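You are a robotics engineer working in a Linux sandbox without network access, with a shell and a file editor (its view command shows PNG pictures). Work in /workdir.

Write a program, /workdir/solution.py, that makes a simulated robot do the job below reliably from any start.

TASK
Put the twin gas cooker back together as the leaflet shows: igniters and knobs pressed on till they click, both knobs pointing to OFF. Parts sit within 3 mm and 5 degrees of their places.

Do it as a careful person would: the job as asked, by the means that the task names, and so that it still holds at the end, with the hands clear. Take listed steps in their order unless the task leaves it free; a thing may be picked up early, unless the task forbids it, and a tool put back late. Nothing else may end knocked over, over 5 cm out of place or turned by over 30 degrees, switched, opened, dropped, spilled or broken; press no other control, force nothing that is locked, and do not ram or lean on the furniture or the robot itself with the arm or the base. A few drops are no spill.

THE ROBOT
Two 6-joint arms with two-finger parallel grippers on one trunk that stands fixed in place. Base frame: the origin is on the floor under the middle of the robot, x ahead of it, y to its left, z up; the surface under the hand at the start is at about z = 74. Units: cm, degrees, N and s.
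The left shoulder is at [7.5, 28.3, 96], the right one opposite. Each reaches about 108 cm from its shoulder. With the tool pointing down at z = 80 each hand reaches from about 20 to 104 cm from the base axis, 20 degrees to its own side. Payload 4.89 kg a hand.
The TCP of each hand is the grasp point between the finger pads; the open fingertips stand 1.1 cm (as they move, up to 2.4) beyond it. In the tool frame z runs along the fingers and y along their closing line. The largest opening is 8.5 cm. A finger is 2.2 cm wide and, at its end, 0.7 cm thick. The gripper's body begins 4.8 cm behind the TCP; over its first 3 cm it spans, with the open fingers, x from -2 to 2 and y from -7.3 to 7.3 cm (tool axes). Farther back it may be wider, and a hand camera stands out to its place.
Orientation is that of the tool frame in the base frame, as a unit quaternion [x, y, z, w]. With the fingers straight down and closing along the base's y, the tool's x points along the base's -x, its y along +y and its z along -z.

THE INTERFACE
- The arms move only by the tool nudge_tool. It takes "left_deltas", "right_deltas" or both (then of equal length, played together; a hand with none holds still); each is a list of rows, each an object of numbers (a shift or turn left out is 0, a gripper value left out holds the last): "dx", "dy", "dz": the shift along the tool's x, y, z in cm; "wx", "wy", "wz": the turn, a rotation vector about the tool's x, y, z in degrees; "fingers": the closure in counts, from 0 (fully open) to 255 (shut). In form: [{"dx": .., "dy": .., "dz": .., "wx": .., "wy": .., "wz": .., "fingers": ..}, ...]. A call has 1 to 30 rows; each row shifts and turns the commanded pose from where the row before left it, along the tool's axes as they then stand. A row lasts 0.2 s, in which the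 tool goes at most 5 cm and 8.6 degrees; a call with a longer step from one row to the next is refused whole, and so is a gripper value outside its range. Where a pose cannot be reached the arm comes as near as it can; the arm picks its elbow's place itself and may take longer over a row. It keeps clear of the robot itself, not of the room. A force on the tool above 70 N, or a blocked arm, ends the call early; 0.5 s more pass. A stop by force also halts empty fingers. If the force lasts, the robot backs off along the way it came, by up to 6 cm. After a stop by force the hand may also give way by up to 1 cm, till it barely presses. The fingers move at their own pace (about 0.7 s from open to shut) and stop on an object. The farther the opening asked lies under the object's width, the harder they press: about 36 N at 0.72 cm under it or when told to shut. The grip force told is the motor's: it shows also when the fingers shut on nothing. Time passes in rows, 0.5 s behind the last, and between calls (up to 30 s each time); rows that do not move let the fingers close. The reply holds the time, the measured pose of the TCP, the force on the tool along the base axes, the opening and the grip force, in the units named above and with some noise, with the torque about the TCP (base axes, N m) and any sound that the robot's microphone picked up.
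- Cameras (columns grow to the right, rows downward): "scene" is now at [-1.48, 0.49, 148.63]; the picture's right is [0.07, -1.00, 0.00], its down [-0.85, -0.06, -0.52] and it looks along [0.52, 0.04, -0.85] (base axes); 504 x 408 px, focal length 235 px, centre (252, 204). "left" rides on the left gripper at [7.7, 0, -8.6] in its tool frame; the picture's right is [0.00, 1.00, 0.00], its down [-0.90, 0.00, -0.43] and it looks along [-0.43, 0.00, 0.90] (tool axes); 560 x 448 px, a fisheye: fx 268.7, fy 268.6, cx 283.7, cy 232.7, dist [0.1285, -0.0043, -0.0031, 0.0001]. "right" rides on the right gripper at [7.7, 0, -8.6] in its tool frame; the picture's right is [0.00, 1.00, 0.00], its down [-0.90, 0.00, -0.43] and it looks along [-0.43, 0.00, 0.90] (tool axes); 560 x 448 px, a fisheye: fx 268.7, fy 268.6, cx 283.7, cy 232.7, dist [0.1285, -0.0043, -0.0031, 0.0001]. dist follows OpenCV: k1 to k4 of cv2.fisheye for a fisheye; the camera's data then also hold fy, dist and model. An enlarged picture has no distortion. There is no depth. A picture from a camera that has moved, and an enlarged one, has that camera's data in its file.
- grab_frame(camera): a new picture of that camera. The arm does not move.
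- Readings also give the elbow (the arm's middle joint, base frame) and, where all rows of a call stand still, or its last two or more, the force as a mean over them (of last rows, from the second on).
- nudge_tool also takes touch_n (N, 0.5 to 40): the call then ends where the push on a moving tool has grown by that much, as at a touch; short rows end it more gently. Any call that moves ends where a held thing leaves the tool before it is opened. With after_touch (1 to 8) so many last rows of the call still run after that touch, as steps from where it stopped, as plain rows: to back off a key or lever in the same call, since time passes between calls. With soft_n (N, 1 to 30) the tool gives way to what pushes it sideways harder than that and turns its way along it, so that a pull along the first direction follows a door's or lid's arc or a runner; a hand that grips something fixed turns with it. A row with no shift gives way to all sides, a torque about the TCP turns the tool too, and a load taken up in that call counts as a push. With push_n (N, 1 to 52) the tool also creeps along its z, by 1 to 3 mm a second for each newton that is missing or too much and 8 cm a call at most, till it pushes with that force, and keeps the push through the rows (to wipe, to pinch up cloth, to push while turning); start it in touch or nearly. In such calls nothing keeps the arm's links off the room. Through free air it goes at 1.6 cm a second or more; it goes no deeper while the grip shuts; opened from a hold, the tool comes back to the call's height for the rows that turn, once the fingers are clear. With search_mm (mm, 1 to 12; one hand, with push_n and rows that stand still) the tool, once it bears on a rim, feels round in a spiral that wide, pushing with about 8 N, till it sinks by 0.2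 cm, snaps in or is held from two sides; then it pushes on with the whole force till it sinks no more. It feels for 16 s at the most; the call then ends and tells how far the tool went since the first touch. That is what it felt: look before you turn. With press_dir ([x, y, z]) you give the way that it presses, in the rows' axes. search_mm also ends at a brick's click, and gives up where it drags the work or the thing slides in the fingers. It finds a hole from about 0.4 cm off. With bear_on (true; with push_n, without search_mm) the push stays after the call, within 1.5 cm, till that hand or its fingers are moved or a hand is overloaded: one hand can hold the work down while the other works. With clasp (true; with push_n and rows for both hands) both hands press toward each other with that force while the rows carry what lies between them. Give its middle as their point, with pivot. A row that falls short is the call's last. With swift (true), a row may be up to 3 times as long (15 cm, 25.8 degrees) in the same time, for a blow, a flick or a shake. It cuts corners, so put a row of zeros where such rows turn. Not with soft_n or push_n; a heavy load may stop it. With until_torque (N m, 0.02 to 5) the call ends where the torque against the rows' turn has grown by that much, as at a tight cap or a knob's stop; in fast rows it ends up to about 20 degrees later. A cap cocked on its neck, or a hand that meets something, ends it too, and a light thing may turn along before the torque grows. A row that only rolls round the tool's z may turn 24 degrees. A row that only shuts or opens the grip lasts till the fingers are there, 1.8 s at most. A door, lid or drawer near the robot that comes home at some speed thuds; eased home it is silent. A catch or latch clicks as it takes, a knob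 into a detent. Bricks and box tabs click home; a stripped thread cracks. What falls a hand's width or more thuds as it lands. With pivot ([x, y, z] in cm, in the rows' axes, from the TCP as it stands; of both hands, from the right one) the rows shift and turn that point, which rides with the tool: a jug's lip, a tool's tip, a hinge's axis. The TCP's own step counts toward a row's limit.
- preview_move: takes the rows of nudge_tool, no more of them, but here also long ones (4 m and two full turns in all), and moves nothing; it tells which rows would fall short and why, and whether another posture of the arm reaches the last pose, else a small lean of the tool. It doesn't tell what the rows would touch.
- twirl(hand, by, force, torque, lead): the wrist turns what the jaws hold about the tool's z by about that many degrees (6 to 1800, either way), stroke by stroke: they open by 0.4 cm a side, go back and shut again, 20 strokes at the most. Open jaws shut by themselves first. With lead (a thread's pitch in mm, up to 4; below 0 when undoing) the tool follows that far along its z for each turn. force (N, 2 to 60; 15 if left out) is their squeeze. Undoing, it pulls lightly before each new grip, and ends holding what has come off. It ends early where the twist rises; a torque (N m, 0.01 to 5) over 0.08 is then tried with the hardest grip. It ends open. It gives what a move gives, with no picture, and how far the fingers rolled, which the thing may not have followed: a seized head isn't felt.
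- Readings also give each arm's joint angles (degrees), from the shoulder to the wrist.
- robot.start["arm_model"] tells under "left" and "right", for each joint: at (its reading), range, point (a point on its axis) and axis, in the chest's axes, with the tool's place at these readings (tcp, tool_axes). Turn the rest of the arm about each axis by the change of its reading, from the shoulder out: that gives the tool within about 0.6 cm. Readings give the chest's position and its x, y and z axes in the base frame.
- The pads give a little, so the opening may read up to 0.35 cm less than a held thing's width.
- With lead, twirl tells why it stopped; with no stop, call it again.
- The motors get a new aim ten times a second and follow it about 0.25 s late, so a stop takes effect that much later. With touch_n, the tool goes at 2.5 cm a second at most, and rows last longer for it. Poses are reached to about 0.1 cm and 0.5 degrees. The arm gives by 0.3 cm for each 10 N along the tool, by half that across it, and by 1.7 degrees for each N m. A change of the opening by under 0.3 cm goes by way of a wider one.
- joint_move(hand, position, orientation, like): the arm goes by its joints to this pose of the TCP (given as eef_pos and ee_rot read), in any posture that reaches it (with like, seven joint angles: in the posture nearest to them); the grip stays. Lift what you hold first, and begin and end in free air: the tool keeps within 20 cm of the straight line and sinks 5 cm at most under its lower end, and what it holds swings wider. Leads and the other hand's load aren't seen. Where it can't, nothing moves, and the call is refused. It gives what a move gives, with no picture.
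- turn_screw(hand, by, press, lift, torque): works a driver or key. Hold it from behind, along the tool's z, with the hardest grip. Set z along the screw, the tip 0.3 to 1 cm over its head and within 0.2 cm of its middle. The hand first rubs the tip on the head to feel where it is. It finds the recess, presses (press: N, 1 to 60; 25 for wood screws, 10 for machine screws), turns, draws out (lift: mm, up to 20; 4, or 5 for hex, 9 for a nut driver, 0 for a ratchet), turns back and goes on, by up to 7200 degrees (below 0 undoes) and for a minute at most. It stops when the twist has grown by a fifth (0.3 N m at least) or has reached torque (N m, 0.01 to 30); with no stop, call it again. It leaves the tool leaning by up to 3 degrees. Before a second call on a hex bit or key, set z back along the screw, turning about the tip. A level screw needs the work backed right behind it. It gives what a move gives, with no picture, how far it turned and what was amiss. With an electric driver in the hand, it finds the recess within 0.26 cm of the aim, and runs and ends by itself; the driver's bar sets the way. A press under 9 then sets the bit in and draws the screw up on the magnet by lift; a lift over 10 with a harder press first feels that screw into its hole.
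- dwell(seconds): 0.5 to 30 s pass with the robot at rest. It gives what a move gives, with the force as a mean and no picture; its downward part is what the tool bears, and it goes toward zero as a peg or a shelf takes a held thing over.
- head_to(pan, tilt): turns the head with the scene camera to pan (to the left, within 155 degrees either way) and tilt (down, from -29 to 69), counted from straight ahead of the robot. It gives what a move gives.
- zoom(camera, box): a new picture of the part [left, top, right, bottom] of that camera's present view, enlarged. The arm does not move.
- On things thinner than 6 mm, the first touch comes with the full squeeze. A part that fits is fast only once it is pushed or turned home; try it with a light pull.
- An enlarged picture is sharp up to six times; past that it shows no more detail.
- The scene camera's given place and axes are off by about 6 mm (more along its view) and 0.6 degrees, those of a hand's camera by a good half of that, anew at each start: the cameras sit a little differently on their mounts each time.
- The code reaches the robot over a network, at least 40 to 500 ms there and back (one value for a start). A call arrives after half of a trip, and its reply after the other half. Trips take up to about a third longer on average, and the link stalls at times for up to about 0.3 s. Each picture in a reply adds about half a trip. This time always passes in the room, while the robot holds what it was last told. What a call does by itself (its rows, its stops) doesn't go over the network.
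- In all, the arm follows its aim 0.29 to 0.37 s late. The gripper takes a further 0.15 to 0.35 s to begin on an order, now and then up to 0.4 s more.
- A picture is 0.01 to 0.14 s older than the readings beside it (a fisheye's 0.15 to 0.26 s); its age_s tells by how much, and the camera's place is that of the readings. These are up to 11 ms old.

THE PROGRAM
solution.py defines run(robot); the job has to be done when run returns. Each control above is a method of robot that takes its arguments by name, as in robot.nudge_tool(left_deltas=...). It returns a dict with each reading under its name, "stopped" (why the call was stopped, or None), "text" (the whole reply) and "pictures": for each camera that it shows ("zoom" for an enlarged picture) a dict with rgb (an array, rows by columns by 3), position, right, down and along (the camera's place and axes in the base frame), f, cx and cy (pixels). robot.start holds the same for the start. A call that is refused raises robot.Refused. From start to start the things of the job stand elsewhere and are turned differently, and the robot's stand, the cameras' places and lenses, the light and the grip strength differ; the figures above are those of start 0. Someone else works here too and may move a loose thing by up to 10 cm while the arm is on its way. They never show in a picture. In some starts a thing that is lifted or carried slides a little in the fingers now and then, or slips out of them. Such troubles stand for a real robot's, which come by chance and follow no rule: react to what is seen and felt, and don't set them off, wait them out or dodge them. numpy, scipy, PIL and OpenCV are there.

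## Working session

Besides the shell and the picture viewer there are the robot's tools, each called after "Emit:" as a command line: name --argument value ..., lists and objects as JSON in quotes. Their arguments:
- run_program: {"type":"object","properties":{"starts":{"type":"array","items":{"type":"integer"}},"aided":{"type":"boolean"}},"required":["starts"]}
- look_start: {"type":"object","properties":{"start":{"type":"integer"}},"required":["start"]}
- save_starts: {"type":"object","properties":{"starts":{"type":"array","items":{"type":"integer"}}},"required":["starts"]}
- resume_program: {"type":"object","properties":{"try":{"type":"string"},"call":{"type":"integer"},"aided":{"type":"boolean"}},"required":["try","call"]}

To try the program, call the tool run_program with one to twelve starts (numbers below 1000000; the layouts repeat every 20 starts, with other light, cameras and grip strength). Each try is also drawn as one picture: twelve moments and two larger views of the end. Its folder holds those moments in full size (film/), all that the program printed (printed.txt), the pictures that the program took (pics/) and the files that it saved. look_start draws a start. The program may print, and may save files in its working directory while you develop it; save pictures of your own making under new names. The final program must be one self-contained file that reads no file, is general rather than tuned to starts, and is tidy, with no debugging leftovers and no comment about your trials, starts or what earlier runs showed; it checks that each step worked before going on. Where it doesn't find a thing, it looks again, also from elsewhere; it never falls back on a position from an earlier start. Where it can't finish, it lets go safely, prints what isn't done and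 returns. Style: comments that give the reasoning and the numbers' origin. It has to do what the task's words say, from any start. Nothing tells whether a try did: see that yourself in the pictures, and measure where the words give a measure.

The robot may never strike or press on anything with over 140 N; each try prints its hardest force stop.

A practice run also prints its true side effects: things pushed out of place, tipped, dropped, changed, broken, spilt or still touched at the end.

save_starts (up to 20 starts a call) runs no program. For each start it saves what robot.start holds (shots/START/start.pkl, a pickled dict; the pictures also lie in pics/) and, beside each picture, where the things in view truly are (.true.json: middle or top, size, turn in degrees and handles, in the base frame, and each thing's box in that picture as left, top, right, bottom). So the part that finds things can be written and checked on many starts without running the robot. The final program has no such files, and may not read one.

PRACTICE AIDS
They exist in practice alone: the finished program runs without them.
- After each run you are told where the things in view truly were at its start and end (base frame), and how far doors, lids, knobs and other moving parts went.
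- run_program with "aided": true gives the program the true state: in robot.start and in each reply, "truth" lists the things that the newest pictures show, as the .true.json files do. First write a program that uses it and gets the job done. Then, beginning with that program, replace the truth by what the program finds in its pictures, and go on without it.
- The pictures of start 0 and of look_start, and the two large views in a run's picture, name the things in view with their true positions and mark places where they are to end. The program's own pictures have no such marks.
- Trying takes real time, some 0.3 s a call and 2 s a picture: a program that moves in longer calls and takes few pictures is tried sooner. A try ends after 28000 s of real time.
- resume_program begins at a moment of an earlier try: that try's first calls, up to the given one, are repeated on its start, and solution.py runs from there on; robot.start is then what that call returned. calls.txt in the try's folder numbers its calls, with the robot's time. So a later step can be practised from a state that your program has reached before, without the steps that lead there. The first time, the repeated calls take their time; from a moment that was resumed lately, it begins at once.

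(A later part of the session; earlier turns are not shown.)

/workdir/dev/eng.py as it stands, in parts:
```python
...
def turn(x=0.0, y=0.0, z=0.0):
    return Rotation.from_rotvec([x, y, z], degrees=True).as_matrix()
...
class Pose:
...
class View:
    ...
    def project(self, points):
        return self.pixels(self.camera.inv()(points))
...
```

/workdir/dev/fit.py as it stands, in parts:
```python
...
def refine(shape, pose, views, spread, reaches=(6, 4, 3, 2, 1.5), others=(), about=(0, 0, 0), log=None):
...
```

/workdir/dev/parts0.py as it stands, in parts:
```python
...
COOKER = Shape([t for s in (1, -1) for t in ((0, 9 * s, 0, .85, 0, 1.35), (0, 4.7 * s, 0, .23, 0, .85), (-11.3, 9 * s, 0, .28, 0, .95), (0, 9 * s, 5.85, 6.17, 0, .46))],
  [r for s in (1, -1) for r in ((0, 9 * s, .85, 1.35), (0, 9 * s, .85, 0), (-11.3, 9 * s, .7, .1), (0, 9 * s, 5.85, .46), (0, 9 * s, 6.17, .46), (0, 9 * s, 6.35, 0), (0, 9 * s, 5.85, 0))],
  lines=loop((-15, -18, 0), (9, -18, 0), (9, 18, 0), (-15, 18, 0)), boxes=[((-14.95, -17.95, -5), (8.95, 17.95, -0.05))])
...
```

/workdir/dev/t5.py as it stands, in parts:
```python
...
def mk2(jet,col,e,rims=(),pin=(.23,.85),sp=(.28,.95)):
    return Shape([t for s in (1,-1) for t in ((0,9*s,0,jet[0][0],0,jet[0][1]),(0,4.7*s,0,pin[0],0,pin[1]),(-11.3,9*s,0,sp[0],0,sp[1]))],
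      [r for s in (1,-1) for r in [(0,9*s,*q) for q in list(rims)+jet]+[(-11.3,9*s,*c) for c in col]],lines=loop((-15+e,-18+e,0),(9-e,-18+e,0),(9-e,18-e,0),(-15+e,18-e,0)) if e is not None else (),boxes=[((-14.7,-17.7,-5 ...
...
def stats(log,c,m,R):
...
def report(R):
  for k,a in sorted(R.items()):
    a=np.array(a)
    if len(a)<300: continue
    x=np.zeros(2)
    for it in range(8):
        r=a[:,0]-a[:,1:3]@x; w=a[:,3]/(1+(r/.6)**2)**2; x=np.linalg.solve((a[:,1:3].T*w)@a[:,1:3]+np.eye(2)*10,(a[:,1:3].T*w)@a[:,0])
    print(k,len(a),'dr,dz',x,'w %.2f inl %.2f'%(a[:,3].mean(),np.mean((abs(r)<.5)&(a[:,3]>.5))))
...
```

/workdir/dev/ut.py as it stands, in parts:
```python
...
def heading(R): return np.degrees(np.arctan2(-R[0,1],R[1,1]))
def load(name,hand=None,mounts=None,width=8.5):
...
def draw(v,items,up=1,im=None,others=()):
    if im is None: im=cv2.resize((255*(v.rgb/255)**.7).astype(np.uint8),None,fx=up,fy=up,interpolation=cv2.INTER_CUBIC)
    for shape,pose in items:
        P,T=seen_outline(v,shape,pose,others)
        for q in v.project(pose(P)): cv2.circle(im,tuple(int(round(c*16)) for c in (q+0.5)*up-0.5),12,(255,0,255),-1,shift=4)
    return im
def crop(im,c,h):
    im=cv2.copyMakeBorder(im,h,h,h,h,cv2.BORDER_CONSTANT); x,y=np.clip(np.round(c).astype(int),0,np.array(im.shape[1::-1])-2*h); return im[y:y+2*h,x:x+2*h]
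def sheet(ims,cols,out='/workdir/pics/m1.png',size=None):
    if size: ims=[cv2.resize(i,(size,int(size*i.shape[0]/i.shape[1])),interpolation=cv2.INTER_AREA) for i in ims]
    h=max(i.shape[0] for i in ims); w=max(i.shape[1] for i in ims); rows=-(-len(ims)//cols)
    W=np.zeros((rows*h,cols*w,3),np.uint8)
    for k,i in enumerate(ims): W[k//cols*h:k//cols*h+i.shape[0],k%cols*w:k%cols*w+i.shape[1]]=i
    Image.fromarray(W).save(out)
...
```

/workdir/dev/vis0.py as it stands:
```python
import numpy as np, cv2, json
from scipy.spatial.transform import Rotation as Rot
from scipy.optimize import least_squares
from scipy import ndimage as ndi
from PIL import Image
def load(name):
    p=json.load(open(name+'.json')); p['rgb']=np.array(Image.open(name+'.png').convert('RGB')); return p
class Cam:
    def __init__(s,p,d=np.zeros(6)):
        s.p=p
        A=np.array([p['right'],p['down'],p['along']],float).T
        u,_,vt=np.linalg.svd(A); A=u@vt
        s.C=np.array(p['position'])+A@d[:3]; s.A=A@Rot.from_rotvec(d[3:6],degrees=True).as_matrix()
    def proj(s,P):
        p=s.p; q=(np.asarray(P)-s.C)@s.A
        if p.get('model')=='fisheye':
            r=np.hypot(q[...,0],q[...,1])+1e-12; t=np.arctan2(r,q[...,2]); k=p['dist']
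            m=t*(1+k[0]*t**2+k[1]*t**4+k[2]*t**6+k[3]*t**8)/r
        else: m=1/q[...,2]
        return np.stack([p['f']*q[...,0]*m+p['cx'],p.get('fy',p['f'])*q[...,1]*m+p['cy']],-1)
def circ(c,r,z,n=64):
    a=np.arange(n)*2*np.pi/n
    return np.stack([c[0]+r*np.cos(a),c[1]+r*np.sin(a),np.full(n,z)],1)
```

```bash
cd /workdir/dev; cat ut.py; cat t5.py; cat ba2.py; ls ../runs; ls ../runs/011_start201 | head -100
```

```text
import json,glob,os,sys,time
from PIL import Image
for _f in ('eng','fit','parts0'): exec(open('/workdir/dev/'+_f+'.py').read())
DOWN=np.diag([-1.,1,-1])
def heading(R): return np.degrees(np.arctan2(-R[0,1],R[1,1]))
def load(name,hand=None,mounts=None,width=8.5):
    name=name[:-4] if name.endswith('.png') else name
    p=json.load(open(name+'.json')); p['rgb']=np.array(Image.open(name+'.png').convert('RGB'))
    hand=p.get('hand',hand)
    if hand=='scene':
        v=View(p,Pose(p['position'],np.array([p['right'],p['down'],p['along']]).T))
    else:
        tool=Pose(p[hand+'_pos'],Rotation.from_quat(p[hand+'_rot']).as_matrix())
        v=View(p,shifted(tool@LENS,np.array(mounts[hand]) if mounts else np.zeros(6)),tool,p.get('width',width))
    v.truth=p.get('truth'); v.raw=p; v.hand=hand; v.name=name
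    return v
def true_cooker(T):
    b=[t for t in T if t['name']=='cooker body'][0]; R=turn(z=b['yaw']+90)
    return Pose(np.array([*b['centre'][:2],79])+R@(2,0,0),R)
def true_parts(T):
    return [(k,Pose([*t['centre'][:2],t['centre'][2]-k.height/2 if t['tilt']>1 else t['foot_top_z'][0]],turn(z=t['yaw']+90)),t) for t in T for k in ORDER if k.name==t['name']]
def draw(v,items,up=1,im=None,others=()):
    if im is None: im=cv2.resize((255*(v.rgb/255)**.7).astype(np.uint8),None,fx=up,fy=up,interpolation=cv2.INTER_CUBIC)
    for shape,pose in items:
        P,T=seen_outline(v,shape,pose,others)
        for q in v.project(pose(P)): cv2.circle(im,tuple(int(round(c*16)) for c in (q+0.5)*up-0.5),12,(255,0,255),-1,shift=4)
    return im
def crop(im,c,h):
    im=cv2.copyMakeBorder(im,h,h,h,h,cv2.BORDER_CONSTANT); x,y=np.clip(np.round(c).astype(int),0,np.array(im.shape[1::-1])-2*h); return im[y:y+2*h,x:x+2*h]
def sheet(ims,cols,out='/workdir/pics/m1.png',size=None):
    if size: ims=[cv2.resize(i,(size,int(size*i.shape[0]/i.shape[1])),interpolation=cv2.INTER_AREA) for i in ims]
    h=max(i.shape[0] for i in ims); w=max(i.shape[1] for i in ims); rows=-(-len(ims)//cols)
    W=np.zeros((rows*h,cols*w,3),np.uint8)
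    for k,i in enumerate(ims): W[k//cols*h:k//cols*h+i.shape[0],k%cols*w:k%cols*w+i.shape[1]]=i
    Image.fromarray(W).save(out)
np.set_printoptions(precision=3,suppress=True,linewidth=200)
from ut import *
import pickle
def mk(ring,jet,col,e):
    return Shape([t for s in (1,-1) for t in ((0,9*s,0,.85,0,jet[0][1]),(0,4.7*s,0,.23,0,.85),(-11.3,9*s,0,.28,0,.95),(0,9*s,ring[0][0],ring[1][0],0,ring[0][1]))],
      [r for s in (1,-1) for r in [(0,9*s,*q) for q in ring+jet]+[(-11.3,9*s,*col)]],lines=loop((-15+e,-18+e,0),(9-e,-18+e,0),(9-e,18-e,0),(-15+e,18-e,0)),boxes=[((-14.8,-17.8,-5),(8.8,17.8,-.05))])
def mk2(jet,col,e,rims=(),pin=(.23,.85),sp=(.28,.95)):
    return Shape([t for s in (1,-1) for t in ((0,9*s,0,jet[0][0],0,jet[0][1]),(0,4.7*s,0,pin[0],0,pin[1]),(-11.3,9*s,0,sp[0],0,sp[1]))],
      [r for s in (1,-1) for r in [(0,9*s,*q) for q in list(rims)+jet]+[(-11.3,9*s,*c) for c in col]],lines=loop((-15+e,-18+e,0),(9-e,-18+e,0),(9-e,18-e,0),(-15+e,18-e,0)) if e is not None else (),boxes=[((-14.7,-17.7,-5),(8.7,17.7,-.05))])
old=pickle.load(open('cal.pkl','rb'))
def stats(log,c,m,R):
    for v,P,px,n,gap,w in log:
        jy=9*np.sign(P[:,1]); cam=v.camera; v.camera=shifted(cam,m); eye=c.inv()(v.camera.p)
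        def K(o): return ((v.project(c(P+.01*o))-v.project(c(P)))*n).sum(1)*100
        kz=K(UP); tag='near' if 'cal' not in v.name else 'far'
        for name,ctr in (('jet',np.c_[0*jy,jy]),('spin',np.c_[0*jy-11.3,jy])):
            d=P[:,:2]-ctr; rr=np.hypot(*d.T); k=K(np.c_[d/rr[:,None],0*rr])
            for i in np.flatnonzero((rr<(6.5 if name=='jet' else 1))): R.setdefault((name,float(round(rr[i],2)),float(round(P[i,2],2)),tag),[]).append((gap[i],k[i],kz[i],w[i]))
        for name,sel,o in (('front',P[:,0]<-14.7,np.array([-1,0,0])),('back',P[:,0]>8.7,np.array([1,0,0])),('side',abs(P[:,1])>17.7,np.c_[0*jy,jy/9,0*jy])):
            k=K(o)
            for i in np.flatnonzero(sel): R.setdefault((name,0,0,tag),[]).append((gap[i],k[i],kz[i],w[i]))
        v.camera=cam
def report(R):
  for k,a in sorted(R.items()):
    a=np.array(a)
    if len(a)<300: continue
    x=np.zeros(2)
    for it in range(8):
        r=a[:,0]-a[:,1:3]@x; w=a[:,3]/(1+(r/.6)**2)**2; x=np.linalg.solve((a[:,1:3].T*w)@a[:,1:3]+np.eye(2)*10,(a[:,1:3].T*w)@a[:,0])
    print(k,len(a),'dr,dz',x,'w %.2f inl %.2f'%(a[:,3].mean(),np.mean((abs(r)<.5)&(a[:,3]>.5))))
if __name__=='__main__':
  S=eval(sys.argv[1]); R={}; out={}
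  for r,(M,C) in old.items():
    fs=sorted(glob.glob(r+'/*_cal.png')+glob.glob(r+'/*igniter_end.png')+glob.glob(r+'/*base_end.png')+glob.glob(r+'/*ring_end.png'))
    vs=[load(f) for f in fs]; M2={}; C2={}
    for h in('left','right'):
        V=[v for v in vs if v.hand==h]; c=true_cooker(V[0].truth); log=[]
        oth=[(k.shape,c@Pose(np.multiply(k.seat,(1,s,1)))) for k in (IGNITER,BASE,RING) for s in(1,-1)]
        _so=seen_outline
        def so(view,shape,pose,others=()): return _so(view,shape,pose,others if 'cal' not in view.name else ())
        import ut; ut.seen_outline=so
        c,m=refine(S,c,V,[2,2,0,0,0,3,.3,.3,.3,.4,.4,.4],(12,10,8,6,4,3,2,2,2,2),others=oth,log=log); ut.seen_outline=_so
        stats(log,c,m,R); M2[h]=m.tolist(); C2[h]=(c.p,c.R)
    tr=true_cooker(vs[0].truth); out[r]=(M2,C2)
    print(r[-3:],C2['left'][0][:2]-tr.p[:2],'L-R',(C2['left'][0]-C2['right'][0])[:2],'%.2f'%(heading(C2['left'][1])-heading(C2['right'][1])),np.array(M2['left']),np.array(M2['right']))
  report(R); pickle.dump(out,open('cal2.pkl','wb'))
from vis0 import *
import sys
kind=sys.argv[1]; var=sys.argv[2]; off=float(sys.argv[3])
pics=[load(f'../runs/006_start0/v{k}_{kind}') for k in range(11)]
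CA=np.array([[0,1,0],[-0.9024,0,-0.431],[-0.431,0,0.9024]]).T
for p in pics:
    R=Rot.from_quat(p['right_rot']).as_matrix()
    A=np.array([p['right'],p['down'],p['along']]).T
    if var=='tcp': A=R@CA; p['right'],p['down'],p['along']=A.T
    if var in('tcp','mix'): p['position']=p['right_pos']+A@CA.T@[7.66,0,-8.57]
    p['cx']-=off;p['cy']-=off
def blobs(p):
    up=4
    im=cv2.resize(p['rgb'].astype(np.float32),None,fx=up,fy=up,interpolation=cv2.INTER_CUBIC)
    y=(im[...,0]-im[...,2])/(im[...,0]+im[...,2]+10)
    m=(y>0.33).astype(np.uint8)
    m=cv2.morphologyEx(m,cv2.MORPH_CLOSE,np.ones((5,5)))
    cs,_=cv2.findContours(m,cv2.RETR_EXTERNAL,cv2.CHAIN_APPROX_NONE)
    return [((c[:,0]+0.5)/up-0.5) for c in cs if len(c)>20]
ang=np.arange(16)*np.pi/8; N=np.stack([np.cos(ang),np.sin(ang)])
names=['bx','by','yaw','jy','jr','jtop','py','px','pr','ptop','ztop','sx','sy','sr','stop']
x0=np.array([54.37,6,0,9,0.83,80.3,4.7,0,0.2,79.7,79,-11.3,9,0.27,79.9]+[0]*6,float)
def model(x):
    bx,by,yaw,jy,jr,jtop,py,px,pr,ptop,zt,sx,sy,sr,st=x[:15]
    R=Rot.from_euler('z',yaw,degrees=True).as_matrix()[:2,:2]
    out=[]
    for s in(1,-1):
        for (c,r,t,ch,z0) in(((0,s*jy),jr,jtop,0.12,zt),((px,s*py),pr,ptop,0.08,zt)):
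            c=R@c+[bx,by]
            out.append(np.vstack([circ(c,r,z0),circ(c,r,t-ch),circ(c,r-ch,t)]))
    return out
bl=[blobs(p) for p in pics]
x=x0.copy()
for it,tol in enumerate((12,5,2.5)):
    obs=[]
    M=model(x)
    for i,p in enumerate(pics):
        c=Cam(p,x[15:21])
        for j,P in enumerate(M):
            h=(c.proj(P)@N).max(0)
            best=min(bl[i],key=lambda b:np.abs((b@N).max(0)-h).mean())
            hb=(best@N).max(0)
            if np.abs(hb-h).max()<tol*(1 if kind=='z' else 0.6): obs.append((i,j,hb))
    def res(x):
        M=model(x); cs=[Cam(p,x[15:21]) for p in pics]
        return np.concatenate([(cs[i].proj(M[j])@N).max(0)-hb for i,j,hb in obs])
    r=least_squares(res,x,loss='soft_l1',f_scale=0.5); x=r.x
cen=r.fun.reshape(-1,16)@N.T/8
print(kind,var,off,len(obs),np.std(r.fun).round(3),'cen',cen.std().round(3),x[:11].round(3),x[15:].round(3))
002_start1
003_start0
004_start0
005_start0
006_start0
007_start0
008_start0
009_start102
009_start103
009_start104
009_start105
009_start107
009_start108
009_start109
009_start111
009_start112
009_start114
009_start115
009_start118
010_start201
011_start202
011_start203
011_start204
011_start205
011_start207
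011_start208
011_start210
011_start212
011_start214
011_start216
011_start218
011_start219
012_start0
013_start205
013_start214
013_start216
013_start219ls: cannot access '../runs/011_start201': No such file or directory
```

View /workdir/start0/pics/000_scene.png

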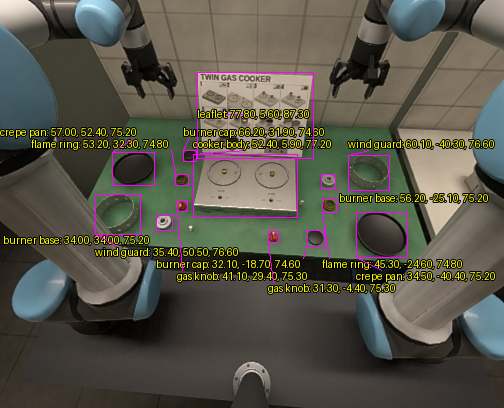

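```bash
cd /workdir/dev; ls ../runs/010_start201 | tr '\n' ' '; echo; cat ../runs/010_start201/001_survey.json | head -c 2500; echo; cat mont.py; cat ../start0/pics/000_left.json; ls ../runs/006_start0 | tr '\n' ' '
```

```text
001_survey.json 001_survey.png 002_survey.json 002_survey.png 003_cal.json 003_cal.png 004_cal.json 004_cal.png 005_cal.json 005_cal.png 006_cal.json 006_cal.png 007_cal.json 007_cal.png 008_cal.json 008_cal.png 009_igniter_pre.json 009_igniter_pre.png 010_igniter_grip.json 010_igniter_grip.png 011_igniter_over.json 011_igniter_over.png 012_igniter_overz.json 012_igniter_overz.png 013_igniter_end.json 013_igniter_end.png 014_igniter_pre.json 014_igniter_pre.png 015_igniter_grip.json 015_igniter_grip.png 016_igniter_over.json 016_igniter_over.png 017_igniter_overz.json 017_igniter_overz.png 018_igniter_end.json 018_igniter_end.png 019_base_pre.json 019_base_pre.png 020_base_grip.json 020_base_grip.png 021_base_over.json 021_base_over.png 022_base_overz.json 022_base_overz.png 023_base_end.json 023_base_end.png 024_base_pre.json 024_base_pre.png 025_base_grip.json 025_base_grip.png 026_base_over.json 026_base_over.png 027_base_overz.json 027_base_overz.png 028_base_end.json 028_base_end.png 029_ring_pre.json 029_ring_pre.png 030_ring_grip.json 030_ring_grip.png 031_ring_over.json 031_ring_over.png 032_ring_overz.json 032_ring_overz.png 033_ring_end.json 033_ring_end.png 034_ring_pre.json 034_ring_pre.png 035_ring_pre.json 035_ring_pre.png 036_ring_grip.json 036_ring_grip.png 037_ring_over.json 037_ring_over.png 038_ring_overz.json 038_ring_overz.png 039_ring_end.json 039_ring_end.png 040_cap_pre.json 040_cap_pre.png 041_cap_grip.json 041_cap_grip.png 042_cap_over.json 042_cap_over.png 043_cap_overz.json 043_cap_overz.png 044_cap_end.json 044_cap_end.png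 045_cap_pre.json 045_cap_pre.png 046_cap_grip.json 046_cap_grip.png 047_cap_over.json 047_cap_over.png 048_cap_overz.json 048_cap_overz.png 049_cap_end.json 049_cap_end.png 050_guard_pre.json 050_guard_pre.png 051_guard_grip.json 051_guard_grip.png 052_guard_lost.json 052_guard_lost.png 053_survey.json 053_survey.png 054_survey.json 054_survey.png 055_guard_pre.json 055_guard_pre.png 056_guard_grip.json 056_guard_grip.png 057_guard_over.json 057_guard_over.png 058_guard_overz.json 058_guard_overz.png 059_guard_end.json 059_guard_end.png 060_guard_pre.json 060_guard_pre.png 061_guard_grip.json 061_guard_grip.png 062_guard_over.json 062_guard_over.png 063_guard_overz.json 063_guard_overz.png 064_guard_end.json 064_guard_end.png 065_pan_pre.json 065_pan_pre.png 066_pan_grip.json 066_pan_grip.png 067_pan_over.json 067_pan_over.png 068_pan_overz.json 068_pan_overz.png 069_pan_end.json 069_pan_end.png 070_pan_pre.json 070_pan_pre.png 071_pan_grip.json 071_pan_grip.png 072_pan_over.json 072_pan_over.png 073_pan_overz.json 073_pan_overz.png 074_pan_end.json 074_pan_end.png 075_knob_pre.json 075_knob_pre.png 076_knob_grip.json 076_knob_grip.png 077_knob_over.json 077_knob_over.png 078_knob_overz.json 078_knob_overz.png 079_knob_end.json 079_knob_end.png 080_knob_pre.json 080_knob_pre.png 081_knob_grip.json 081_knob_grip.png 082_knob_over.json 082_knob_over.png 083_knob_overz.json 083_knob_overz.png 084_knob_end.json 084_knob_end.png calls.txt film film.png log.txt pics printed.txt solution.py 
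{"position": [47.36, 47.19, 119.69], "right": [0.0005, 1.0, -0.0016], "down": [0.9628, 0.0, 0.2702], "along": [0.2702, -0.0018, -0.9628], "f": 268.7, "cx": 283.7, "cy": 232.7, "fy": 268.6, "dist": [0.1285, -0.0043, -0.0031, 0.0001], "model": "fisheye", "age_s": 0.254, "left_pos": [53.34, 47.14, 109.94], "left_rot": [0.001, 0.996, -0.001, -0.085], "hand": "left", "width": 8.49, "truth": [{"name": "cooker body", "centre": [50.7, 11.4, 77.2], "size": [36.0, 26.0, 6.4], "yaw": -93.0, "tilt": 0, "foot_top_z": [74.0, 80.4]}, {"name": "burner base", "centre": [36.2, 37.2, 75.2], "size": [5.2, 4.9, 2.4], "yaw": 73.0, "tilt": 0, "foot_top_z": [74.0, 76.4]}, {"name": "flame ring", "centre": [48.6, 38.3, 74.8], "size": [4.8, 4.8, 1.7], "yaw": -153.0, "tilt": 0, "foot_top_z": [74.0, 75.7]}, {"name": "burner cap", "centre": [63.2, 38.8, 74.6], "size": [5.4, 5.4, 1.2], "yaw": 123.0, "tilt": 0, "foot_top_z": [74.0, 75.1]}, {"name": "wind guard", "centre": [38.4, 56.4, 76.6], "size": [13.6, 13.6, 5.2], "yaw": -47.0, "tilt": 0, "foot_top_z": [74.0, 79.2]}, {"name": "crepe pan", "centre": [58.4, 52.9, 75.2], "size": [16.0, 16.0, 2.5], "yaw": -84.0, "tilt": 0, "foot_top_z": [74.0, 76.5]}, {"name": "burner base", "centre": [63.9, -17.7, 75.2], "size": [5.2, 4.9, 2.4], "yaw": -116.0, "tilt": 0, "foot_top_z": [74.0, 76.4]}, {"name": "flame ring", "centre": [54.6, -18.3, 74.8], "size": [4.8, 4.8, 1.7], "yaw": 100.0, "tilt": 0, "foot_top_z": [74.0, 75.7]}, {"name": "burner cap", "centre": [45.4, -12.8, 74.6], "size": [5.4, 5.4, 1.2], "yaw": 43.0, "tilt": 0, "foot_top_z": [74.0, 75.1]}, {"name": "wind guard", "centre": [66.0, -31.4, 76.6], "size": [13.6, 13.6, 5.2], "yaw": -8.0, "tilt": 0, "foot_top_z": [74.0, 79.2]}, {"name": "crepe pan", "centre": [38.7, -36.8, 75.2], "size": [16.0, 16.0, 2.5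], "yaw": 5.0, "tilt": 0, "foot_top_z": [74.0, 76.5]}, {"name": "spark igniter", "centre": [38.3, -19.2, 75.5], "size": [1.5, 1.5, 3.1], "yaw": 58.0, "tilt": 0, "foot_top_z": [74.0, 77.1]}, {"name": "gas knob", "centre": [31.8, -6.0, 75.3], "size": [3.4, 3.4, 2.6], "yaw": -1.0, "tilt": 0, "foot_top_z": [74.0, 76.6]}, {"name": "spark igniter", "centre": [30.9, 23.4, 75.5], "size": [1.5, 1.5, 3.1], "yaw": 27.0, "tilt": 0, "foot_top_z": [74.0, 77.1]}, {"name": "gas knob", "centre": [32.6, 3.8, 75.3], "size": [3.4, 3.4, 2.6], "yaw": 10.0, "tilt": 0, "foot_top_z": [74.0, 76.6]}]}
import sys
from PIL import Image, ImageDraw
out=sys.argv[1]; cols=int(sys.argv[2]); size=int(sys.argv[3]); fs=sys.argv[4:]
rows=(len(fs)+cols-1)//cols
ims=[Image.open(f).convert('RGB') for f in fs]
hs=max(int(size*im.height/im.width) for im in ims)
W=Image.new('RGB',(cols*size,rows*hs))
for i,(f,im) in enumerate(zip(fs,ims)):
    im=im.resize((size,int(size*im.height/im.width)),Image.LANCZOS)
    ImageDraw.Draw(im).text((3,3),f.split('/')[-1][:-4],fill=(255,255,0))
    W.paste(im,((i%cols)*size,(i//cols)*hs))
W.save(out)
{"position": [56.47, 34.81, 112.47], "right": [-0.0004, 1.0, -0.0009], "down": [0.9024, 0.0007, 0.431], "along": [0.431, -0.0007, -0.9024], "f": 268.7, "cx": 283.7, "cy": 232.7, "fy": 268.6, "dist": [0.1285, -0.0043, -0.0031, 0.0001], "model": "fisheye", "age_s": 0.239}calls.txt film film.png pics printed.txt solution.py v0_f.json v0_f.png v0_z.json v0_z.png v10_f.json v10_f.png v10_z.json v10_z.png v1_f.json v1_f.png v1_z.json v1_z.png v2_f.json v2_f.png v2_z.json v2_z.png v3_f.json v3_f.png v3_z.json v3_z.png v4_f.json v4_f.png v4_z.json v4_z.png v5_f.json v5_f.png v5_z.json v5_z.png v6_f.json v6_f.png v6_z.json v6_z.png v7_f.json v7_f.png v7_z.json v7_z.png v8_f.json v8_f.png v8_z.json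 v8_z.png v9_f.json v9_f.png v9_z.json v9_z.png 
```

```bash
cd /workdir/runs/010_start201; python ../../dev/mont.py /workdir/pics/m1.png 3 560 001_survey.png 002_survey.png 003_cal.png 004_cal.png 013_igniter_end.png 023_base_end.png; python - <<'E'
import json
for n in ('003_cal','012_igniter_overz','013_igniter_end'):
    d=json.load(open(n+'.json')); d.pop('truth'); print(d)
E
```

```text
{'position': [43.32, 0.68, 106.85], 'right': [-0.94, 0.3411, 0.0053], 'down': [0.3303, 0.9062, 0.2641], 'along': [0.0853, 0.25, -0.9645], 'f': 368.4, 'cx': 281.2, 'cy': 385.2, 'age_s': 0.245, 'left_pos': [45.2, 6.34, 97.07], 'left_rot': [-0.572, 0.816, -0.049, -0.074], 'hand': 'left', 'width': 8.49}
{'position': [46.87, 1.44, 92.66], 'right': [-0.6688, 0.7434, 0.0113], 'down': [0.6738, 0.5995, 0.4319], 'along': [0.3143, 0.2965, -0.9018], 'f': 764.8, 'cx': 285.4, 'cy': 104.2, 'age_s': 0.16, 'right_pos': [52.59, 6.57, 84.18], 'right_rot': [-0.358, 0.934, 0.006, -0.001], 'hand': 'right', 'width': 1.49}
{'position': [46.53, 1.18, 96.35], 'right': [-0.6708, 0.7415, 0.0143], 'down': [0.6702, 0.5979, 0.4398], 'along': [0.3176, 0.3046, -0.8979], 'f': 268.7, 'cx': 283.7, 'cy': 232.7, 'fy': 268.6, 'dist': [0.1285, -0.0043, -0.0031, 0.0001], 'model': 'fisheye', 'age_s': 0.167, 'right_pos': [52.3, 6.36, 87.94], 'right_rot': [-0.359, 0.933, 0.009, 0.002], 'hand': 'right', 'width': 2.38}
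```

View /workdir/pics/m1.png

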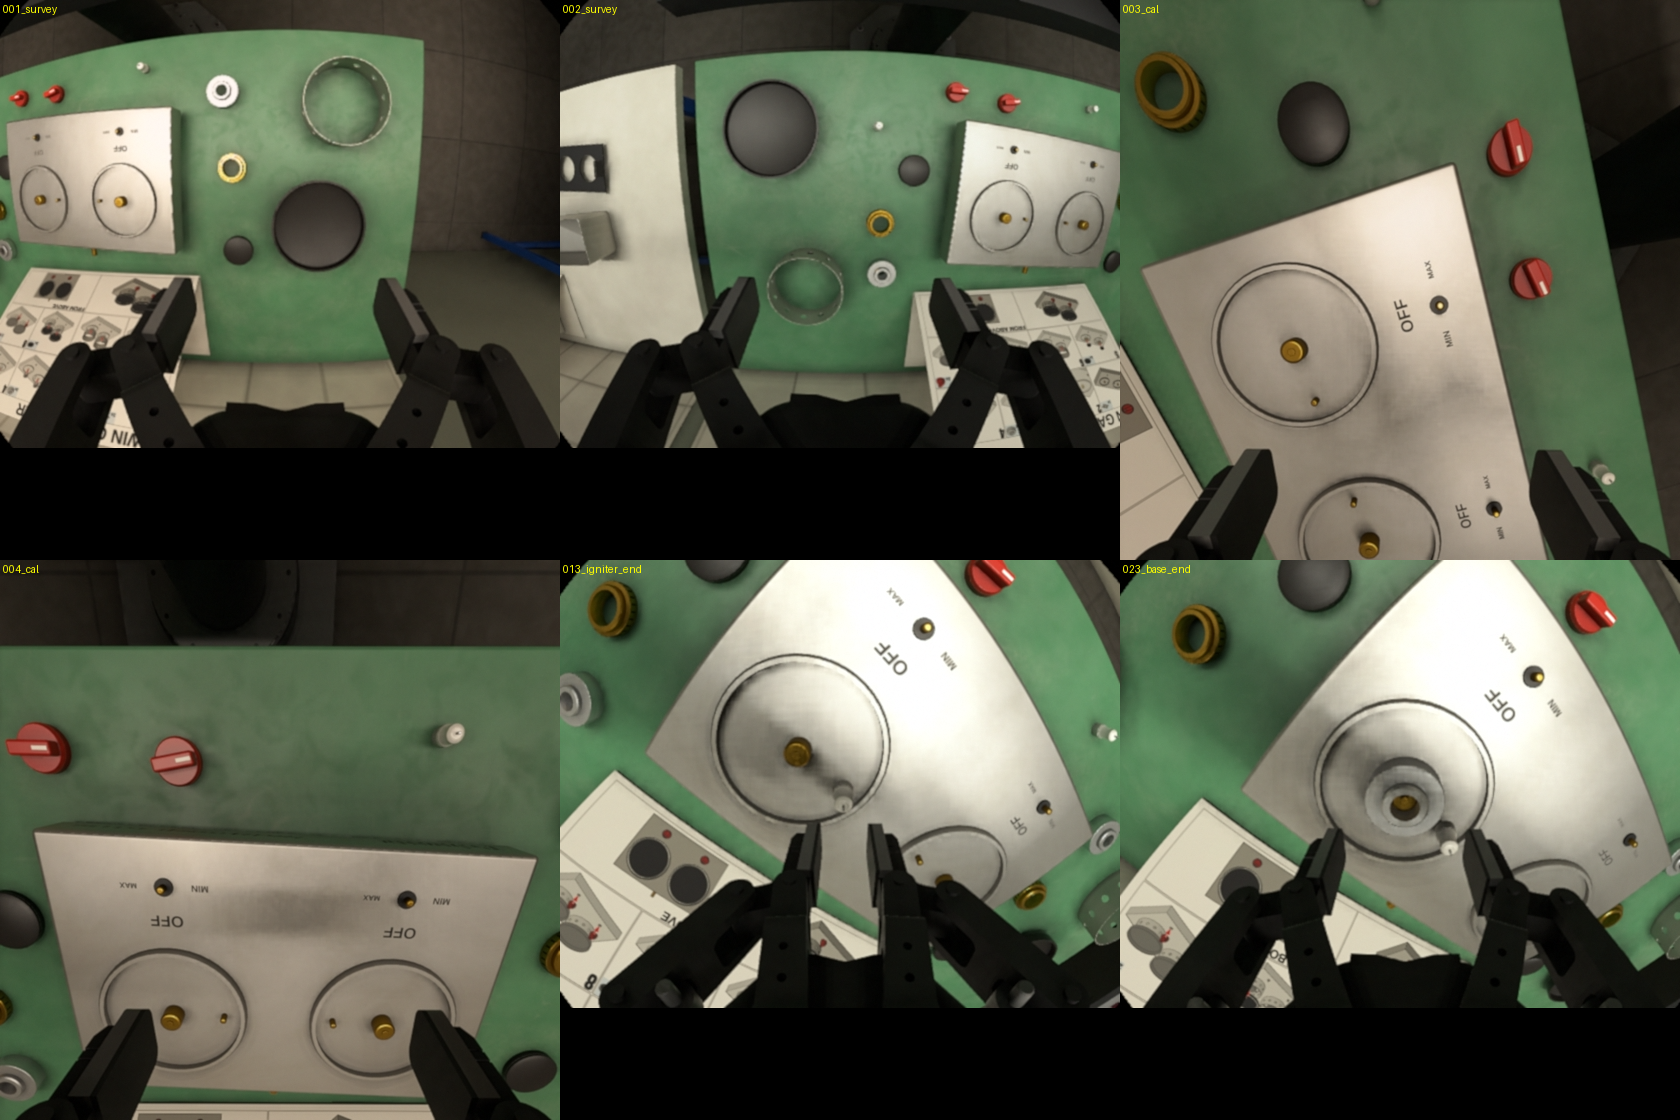

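```bash
cd /workdir/dev; cat vis0.py; for k in z f; do for o in 0 0.5; do python ba2.py $k tcp $o; done; done; grep -h -o '"f": [0-9.]*, "cx": [0-9.]*, "cy": [0-9.]*' ../shots/*/pics/*left.json | sort | uniq -c;  grep -h -o '"f": [0-9.]*, "cx": [0-9.]*, "cy": [0-9.]*' ../shots/*/pics/*scene.json | sort | uniq -c; cat ../runs/006_start0/solution.py | tail -30
```

```text
import numpy as np, cv2, json
from scipy.spatial.transform import Rotation as Rot
from scipy.optimize import least_squares
from scipy import ndimage as ndi
from PIL import Image
def load(name):
    p=json.load(open(name+'.json')); p['rgb']=np.array(Image.open(name+'.png').convert('RGB')); return p
class Cam:
    def __init__(s,p,d=np.zeros(6)):
        s.p=p
        A=np.array([p['right'],p['down'],p['along']],float).T
        u,_,vt=np.linalg.svd(A); A=u@vt
        s.C=np.array(p['position'])+A@d[:3]; s.A=A@Rot.from_rotvec(d[3:6],degrees=True).as_matrix()
    def proj(s,P):
        p=s.p; q=(np.asarray(P)-s.C)@s.A
        if p.get('model')=='fisheye':
            r=np.hypot(q[...,0],q[...,1])+1e-12; t=np.arctan2(r,q[...,2]); k=p['dist']
            m=t*(1+k[0]*t**2+k[1]*t**4+k[2]*t**6+k[3]*t**8)/r
        else: m=1/q[...,2]
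        return np.stack([p['f']*q[...,0]*m+p['cx'],p.get('fy',p['f'])*q[...,1]*m+p['cy']],-1)
def circ(c,r,z,n=64):
    a=np.arange(n)*2*np.pi/n
    return np.stack([c[0]+r*np.cos(a),c[1]+r*np.sin(a),np.full(n,z)],1)
z tcp 0.0 39 0.385 cen 0.287 [ 5.4430e+01  5.9250e+00 -2.4700e-01  9.0390e+00  8.4000e-01  8.0359e+01
  4.7220e+00 -4.0000e-03  2.2000e-01  7.9876e+01  7.9024e+01] [-0.148  0.057 -0.212  0.018  0.089  0.141]
z tcp 0.5 39 0.382 cen 0.283 [ 5.4434e+01  5.9260e+00 -2.5600e-01  9.0440e+00  8.4100e-01  8.0360e+01
  4.7240e+00 -4.0000e-03  2.2000e-01  7.9877e+01  7.9026e+01] [-0.155  0.053 -0.231  0.065  0.044  0.156]
f tcp 0.0 38 0.303 cen 0.171 [ 5.4421e+01  5.9160e+00 -2.9900e-01  9.0280e+00  7.9000e-01  8.0357e+01
  4.7130e+00  4.0000e-03  1.6000e-01  7.9829e+01  7.9087e+01] [-0.111  0.044 -0.159 -0.096  0.105  0.17 ]
f tcp 0.5 38 0.301 cen 0.169 [ 5.4425e+01  5.9170e+00 -3.0300e-01  9.0320e+00  7.9100e-01  8.0359e+01
  4.7160e+00  3.0000e-03  1.6000e-01  7.9830e+01  7.9088e+01] [-0.119  0.037 -0.176 -0.005  0.016  0.175]
     20 "f": 268.7, "cx": 283.7, "cy": 232.7
      1 "f": 190.3, "cx": 252.0, "cy": 204.0
      1 "f": 192.0, "cx": 252.0, "cy": 204.0
      1 "f": 203.4, "cx": 252.0, "cy": 204.0
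      1 "f": 205.1, "cx": 252.0, "cy": 204.0
      1 "f": 208.3, "cx": 252.0, "cy": 204.0
      1 "f": 209.1, "cx": 252.0, "cy": 204.0
      1 "f": 212.5, "cx": 252.0, "cy": 204.0
      1 "f": 213.6, "cx": 252.0, "cy": 204.0
      1 "f": 214.6, "cx": 252.0, "cy": 204.0
      1 "f": 219.6, "cx": 252.0, "cy": 204.0
      1 "f": 226.5, "cx": 252.0, "cy": 204.0
      1 "f": 229.9, "cx": 252.0, "cy": 204.0
      1 "f": 233.5, "cx": 252.0, "cy": 204.0
      1 "f": 234.4, "cx": 252.0, "cy": 204.0
      1 "f": 235.0, "cx": 252.0, "cy": 204.0
      1 "f": 235.2, "cx": 252.0, "cy": 204.0
      1 "f": 241.8, "cx": 252.0, "cy": 204.0
      1 "f": 242.8, "cx": 252.0, "cy": 204.0
      1 "f": 243.3, "cx": 252.0, "cy": 204.0
      1 "f": 247.8, "cx": 252.0, "cy": 204.0
    D.nudge(h,[{'dy':-0.05}]); D.rep(h,'y-.05')
    D.nudge(h,[{'dx':4}]*3); D.rep(h,'x12'); dw(); D.rep(h,'dw')
    D.nudge(h,[{'dx':-4}]*3); D.rep(h,'x-12'); dw(); D.rep(h,'dw')
    D.nudge(h,[{'dy':4}]*3); D.rep(h,'y12')
    D.nudge(h,[{'dy':-4}]*3); D.rep(h,'y-12'); dw(); D.rep(h,'dw')
    D.nudge(h,[{'dz':4}]*3); D.rep(h,'z12'); dw(); D.rep(h,'dw')
    D.nudge(h,[{'dz':-4}]*3); D.rep(h,'z-12'); dw(); D.rep(h,'dw')
    for i in range(4):
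        D.go(h,[45,-25,95],DOWN); D.rep(h,'fix')
    for c in (0,40,80,120,160,200,230,255,0):
        D.grip(h,c); D.rep(h,'grip%d'%c)
    D.go(h,[45,-32,80],DOWN)
    D.go(h,[48,-32,80],Rz(90)@DOWN)
    D.go(h,[38,-27,80],DOWN,fingers=255); D.grip(h,255)
    for c in (255,160,90,0):
        D.grip(h,c)
        D.go(h,[38.5,-26,77.5],DOWN)
        D.nudge(h,[{'dz':0.2}]*20,touch_n=4); D.rep(h,'touch%d'%c); dw(); D.rep(h,'dw')
        D.go(h,[38.5,-26,78.5],DOWN)
    D.go(h,[45,-20,97],DOWN)
    print(time.time()-t0)
    k=0
    for yaw,tx,ty,d,tgt in [(0,0,0,26,(50,2,79)),(0,0,0,20,(48,-2,79)),(60,0,0,26,(49,2,79)),(-60,0,0,26,(49,2,79)),(-120,0,0,26,(48,2,79)),(0,20,0,26,(49,2,79)),(0,-20,0,26,(49,2,79)),(0,0,25,26,(49,2,79)),(0,0,-15,26,(49,2,79)),(90,0,15,30,(49,5,79)),(0,0,20,36,(50,6,79))]:
        R=Rz(yaw)@Rx(tx)@Ry(ty)@DOWN
        D.aim(h,tgt,d,R); dw(); D.rep(h,'view%d'%k)
        D.pic(h,'v%d_f'%k); D.zoom(h,[284-140,233-140,284+140,233+140],'v%d_z'%k); k+=1
    print(time.time()-t0)
    D.go(h,[45,-30,100],DOWN)
    R=Ry(-35)@DOWN
    D.aim(h,[45.3,-24.6,75],25,R); print(D.last['text'])
```

```bash
cd /workdir/dev; cat > t8.py <<'E'
from t5 import *
for kind in 'fz':
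  V=[load(f'../runs/006_start0/v{k}_{kind}','right') for k in range(11)]
  for name,S in (('marks',mk2([(.85,1.35),(.85,0)],[(.7,.1)],None)),('marks+box',mk2([(.85,1.35),(.85,0)],[(.7,.1)],0.05)),('all',COOKER)):
    c=Pose([54.42,5.92,79],turn(z=-.27)); log=[]
    c,m=refine(S,c,V,[2,2,2,0,0,3,.3,.3,.3,.4,.4,.4],(4,3,2,2,2,2),log=log)
    print(kind,name,c.p,'%.2f'%heading(c.R),m)
    if name=='all':
        R={}; stats(log,c,m,R); report(R)
E
python t8.py
```

```text
f marks [54.392  5.915 78.985] -0.11 [-0.062  0.107 -0.1    0.024  0.013  0.025]
f marks+box [54.463  5.968 78.841] 0.07 [-0.004  0.141 -0.388  0.112 -0.075 -0.198]
f all [54.419  5.896 78.969] -0.23 [-0.066 -0.107 -0.127 -0.361 -0.022  0.162]
('back', 0, 0, 'near') 750 dr,dz [-0.169 -0.042] w 0.83 inl 0.58
('front', 0, 0, 'near') 1004 dr,dz [-0.022  0.179] w 0.70 inl 0.16
('jet', 0.85, 0.0, 'near') 752 dr,dz [0.008 0.049] w 1.00 inl 0.73
('jet', 0.85, 1.35, 'near') 1265 dr,dz [ 0.01  -0.091] w 0.98 inl 0.54
('jet', 5.85, 0.0, 'near') 4800 dr,dz [-0.024 -0.032] w 0.97 inl 0.48
('jet', 5.85, 0.46, 'near') 7392 dr,dz [-0.038  0.138] w 0.90 inl 0.58
('jet', 6.17, 0.46, 'near') 7400 dr,dz [-0.066 -0.052] w 0.93 inl 0.51
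('jet', 6.35, 0.0, 'near') 5206 dr,dz [0.016 0.032] w 0.97 inl 0.60
('side', 0, 0, 'near') 1544 dr,dz [-0.268  0.028] w 0.54 inl 0.38
('spin', 0.7, 0.1, 'near') 1284 dr,dz [-0.036 -0.04 ] w 1.00 inl 0.61
z marks [54.399  5.914 78.963] -0.17 [-0.097  0.083 -0.114  0.121 -0.064  0.081]
z marks+box [54.407  5.9   78.944] -0.31 [-0.067 -0.015 -0.145 -0.087 -0.138  0.206]
z all [54.418  5.931 78.958] -0.10 [-0.064  0.021 -0.139  0.03  -0.109  0.009]
('back', 0, 0, 'near') 627 dr,dz [ 0.431 -0.354] w 0.76 inl 0.13
('front', 0, 0, 'near') 780 dr,dz [-0.046 -0.025] w 0.64 inl 0.38
('jet', 0.85, 0.0, 'near') 1120 dr,dz [0.038 0.032] w 0.99 inl 0.73
('jet', 0.85, 1.35, 'near') 1957 dr,dz [-0.012 -0.027] w 0.99 inl 0.42
('jet', 5.85, 0.0, 'near') 4079 dr,dz [-0.02 -0.04] w 0.98 inl 0.47
('jet', 5.85, 0.46, 'near') 6483 dr,dz [-0.043  0.134] w 0.92 inl 0.59
('jet', 6.17, 0.46, 'near') 6459 dr,dz [-0.042  0.117] w 0.97 inl 0.61
('jet', 6.35, 0.0, 'near') 4656 dr,dz [-0.004  0.015] w 0.99 inl 0.54
('side', 0, 0, 'near') 730 dr,dz [-0.03  -0.137] w 0.30 inl 0.20
('spin', 0.7, 0.1, 'near') 1567 dr,dz [-0.001  0.007] w 1.00 inl 0.49
```

```bash
cd /workdir/dev; cat > t9.py <<'E'
from t5 import *
M={'right':[-0.12,0.055,-0.17,0.03,0.03,0.14]}
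c=Pose([54.42,5.92,79],turn(z=-.25))
ims=[]
for k,pts in ((0,[(-15,-18,0),(-15,0,0),(9,-18,0)]),(4,[(-15,-18,0),(9,-18,0),(0,-3,0)]),(10,[(-15,-18,0),(-15,18,0),(9,-18,0),(9,18,0)]),(1,[(0,-9,0),(-11.3,-9,0)])):
    v=load(f'../runs/006_start0/v{k}_f','right',M); up=8
    im=draw(v,[(COOKER,c)],up)
    for p in pts: ims.append(crop(im,(v.project(c(p))+.5)*up,200))
sheet(ims,4)
E
python t9.py
```

```text
(no output)
```

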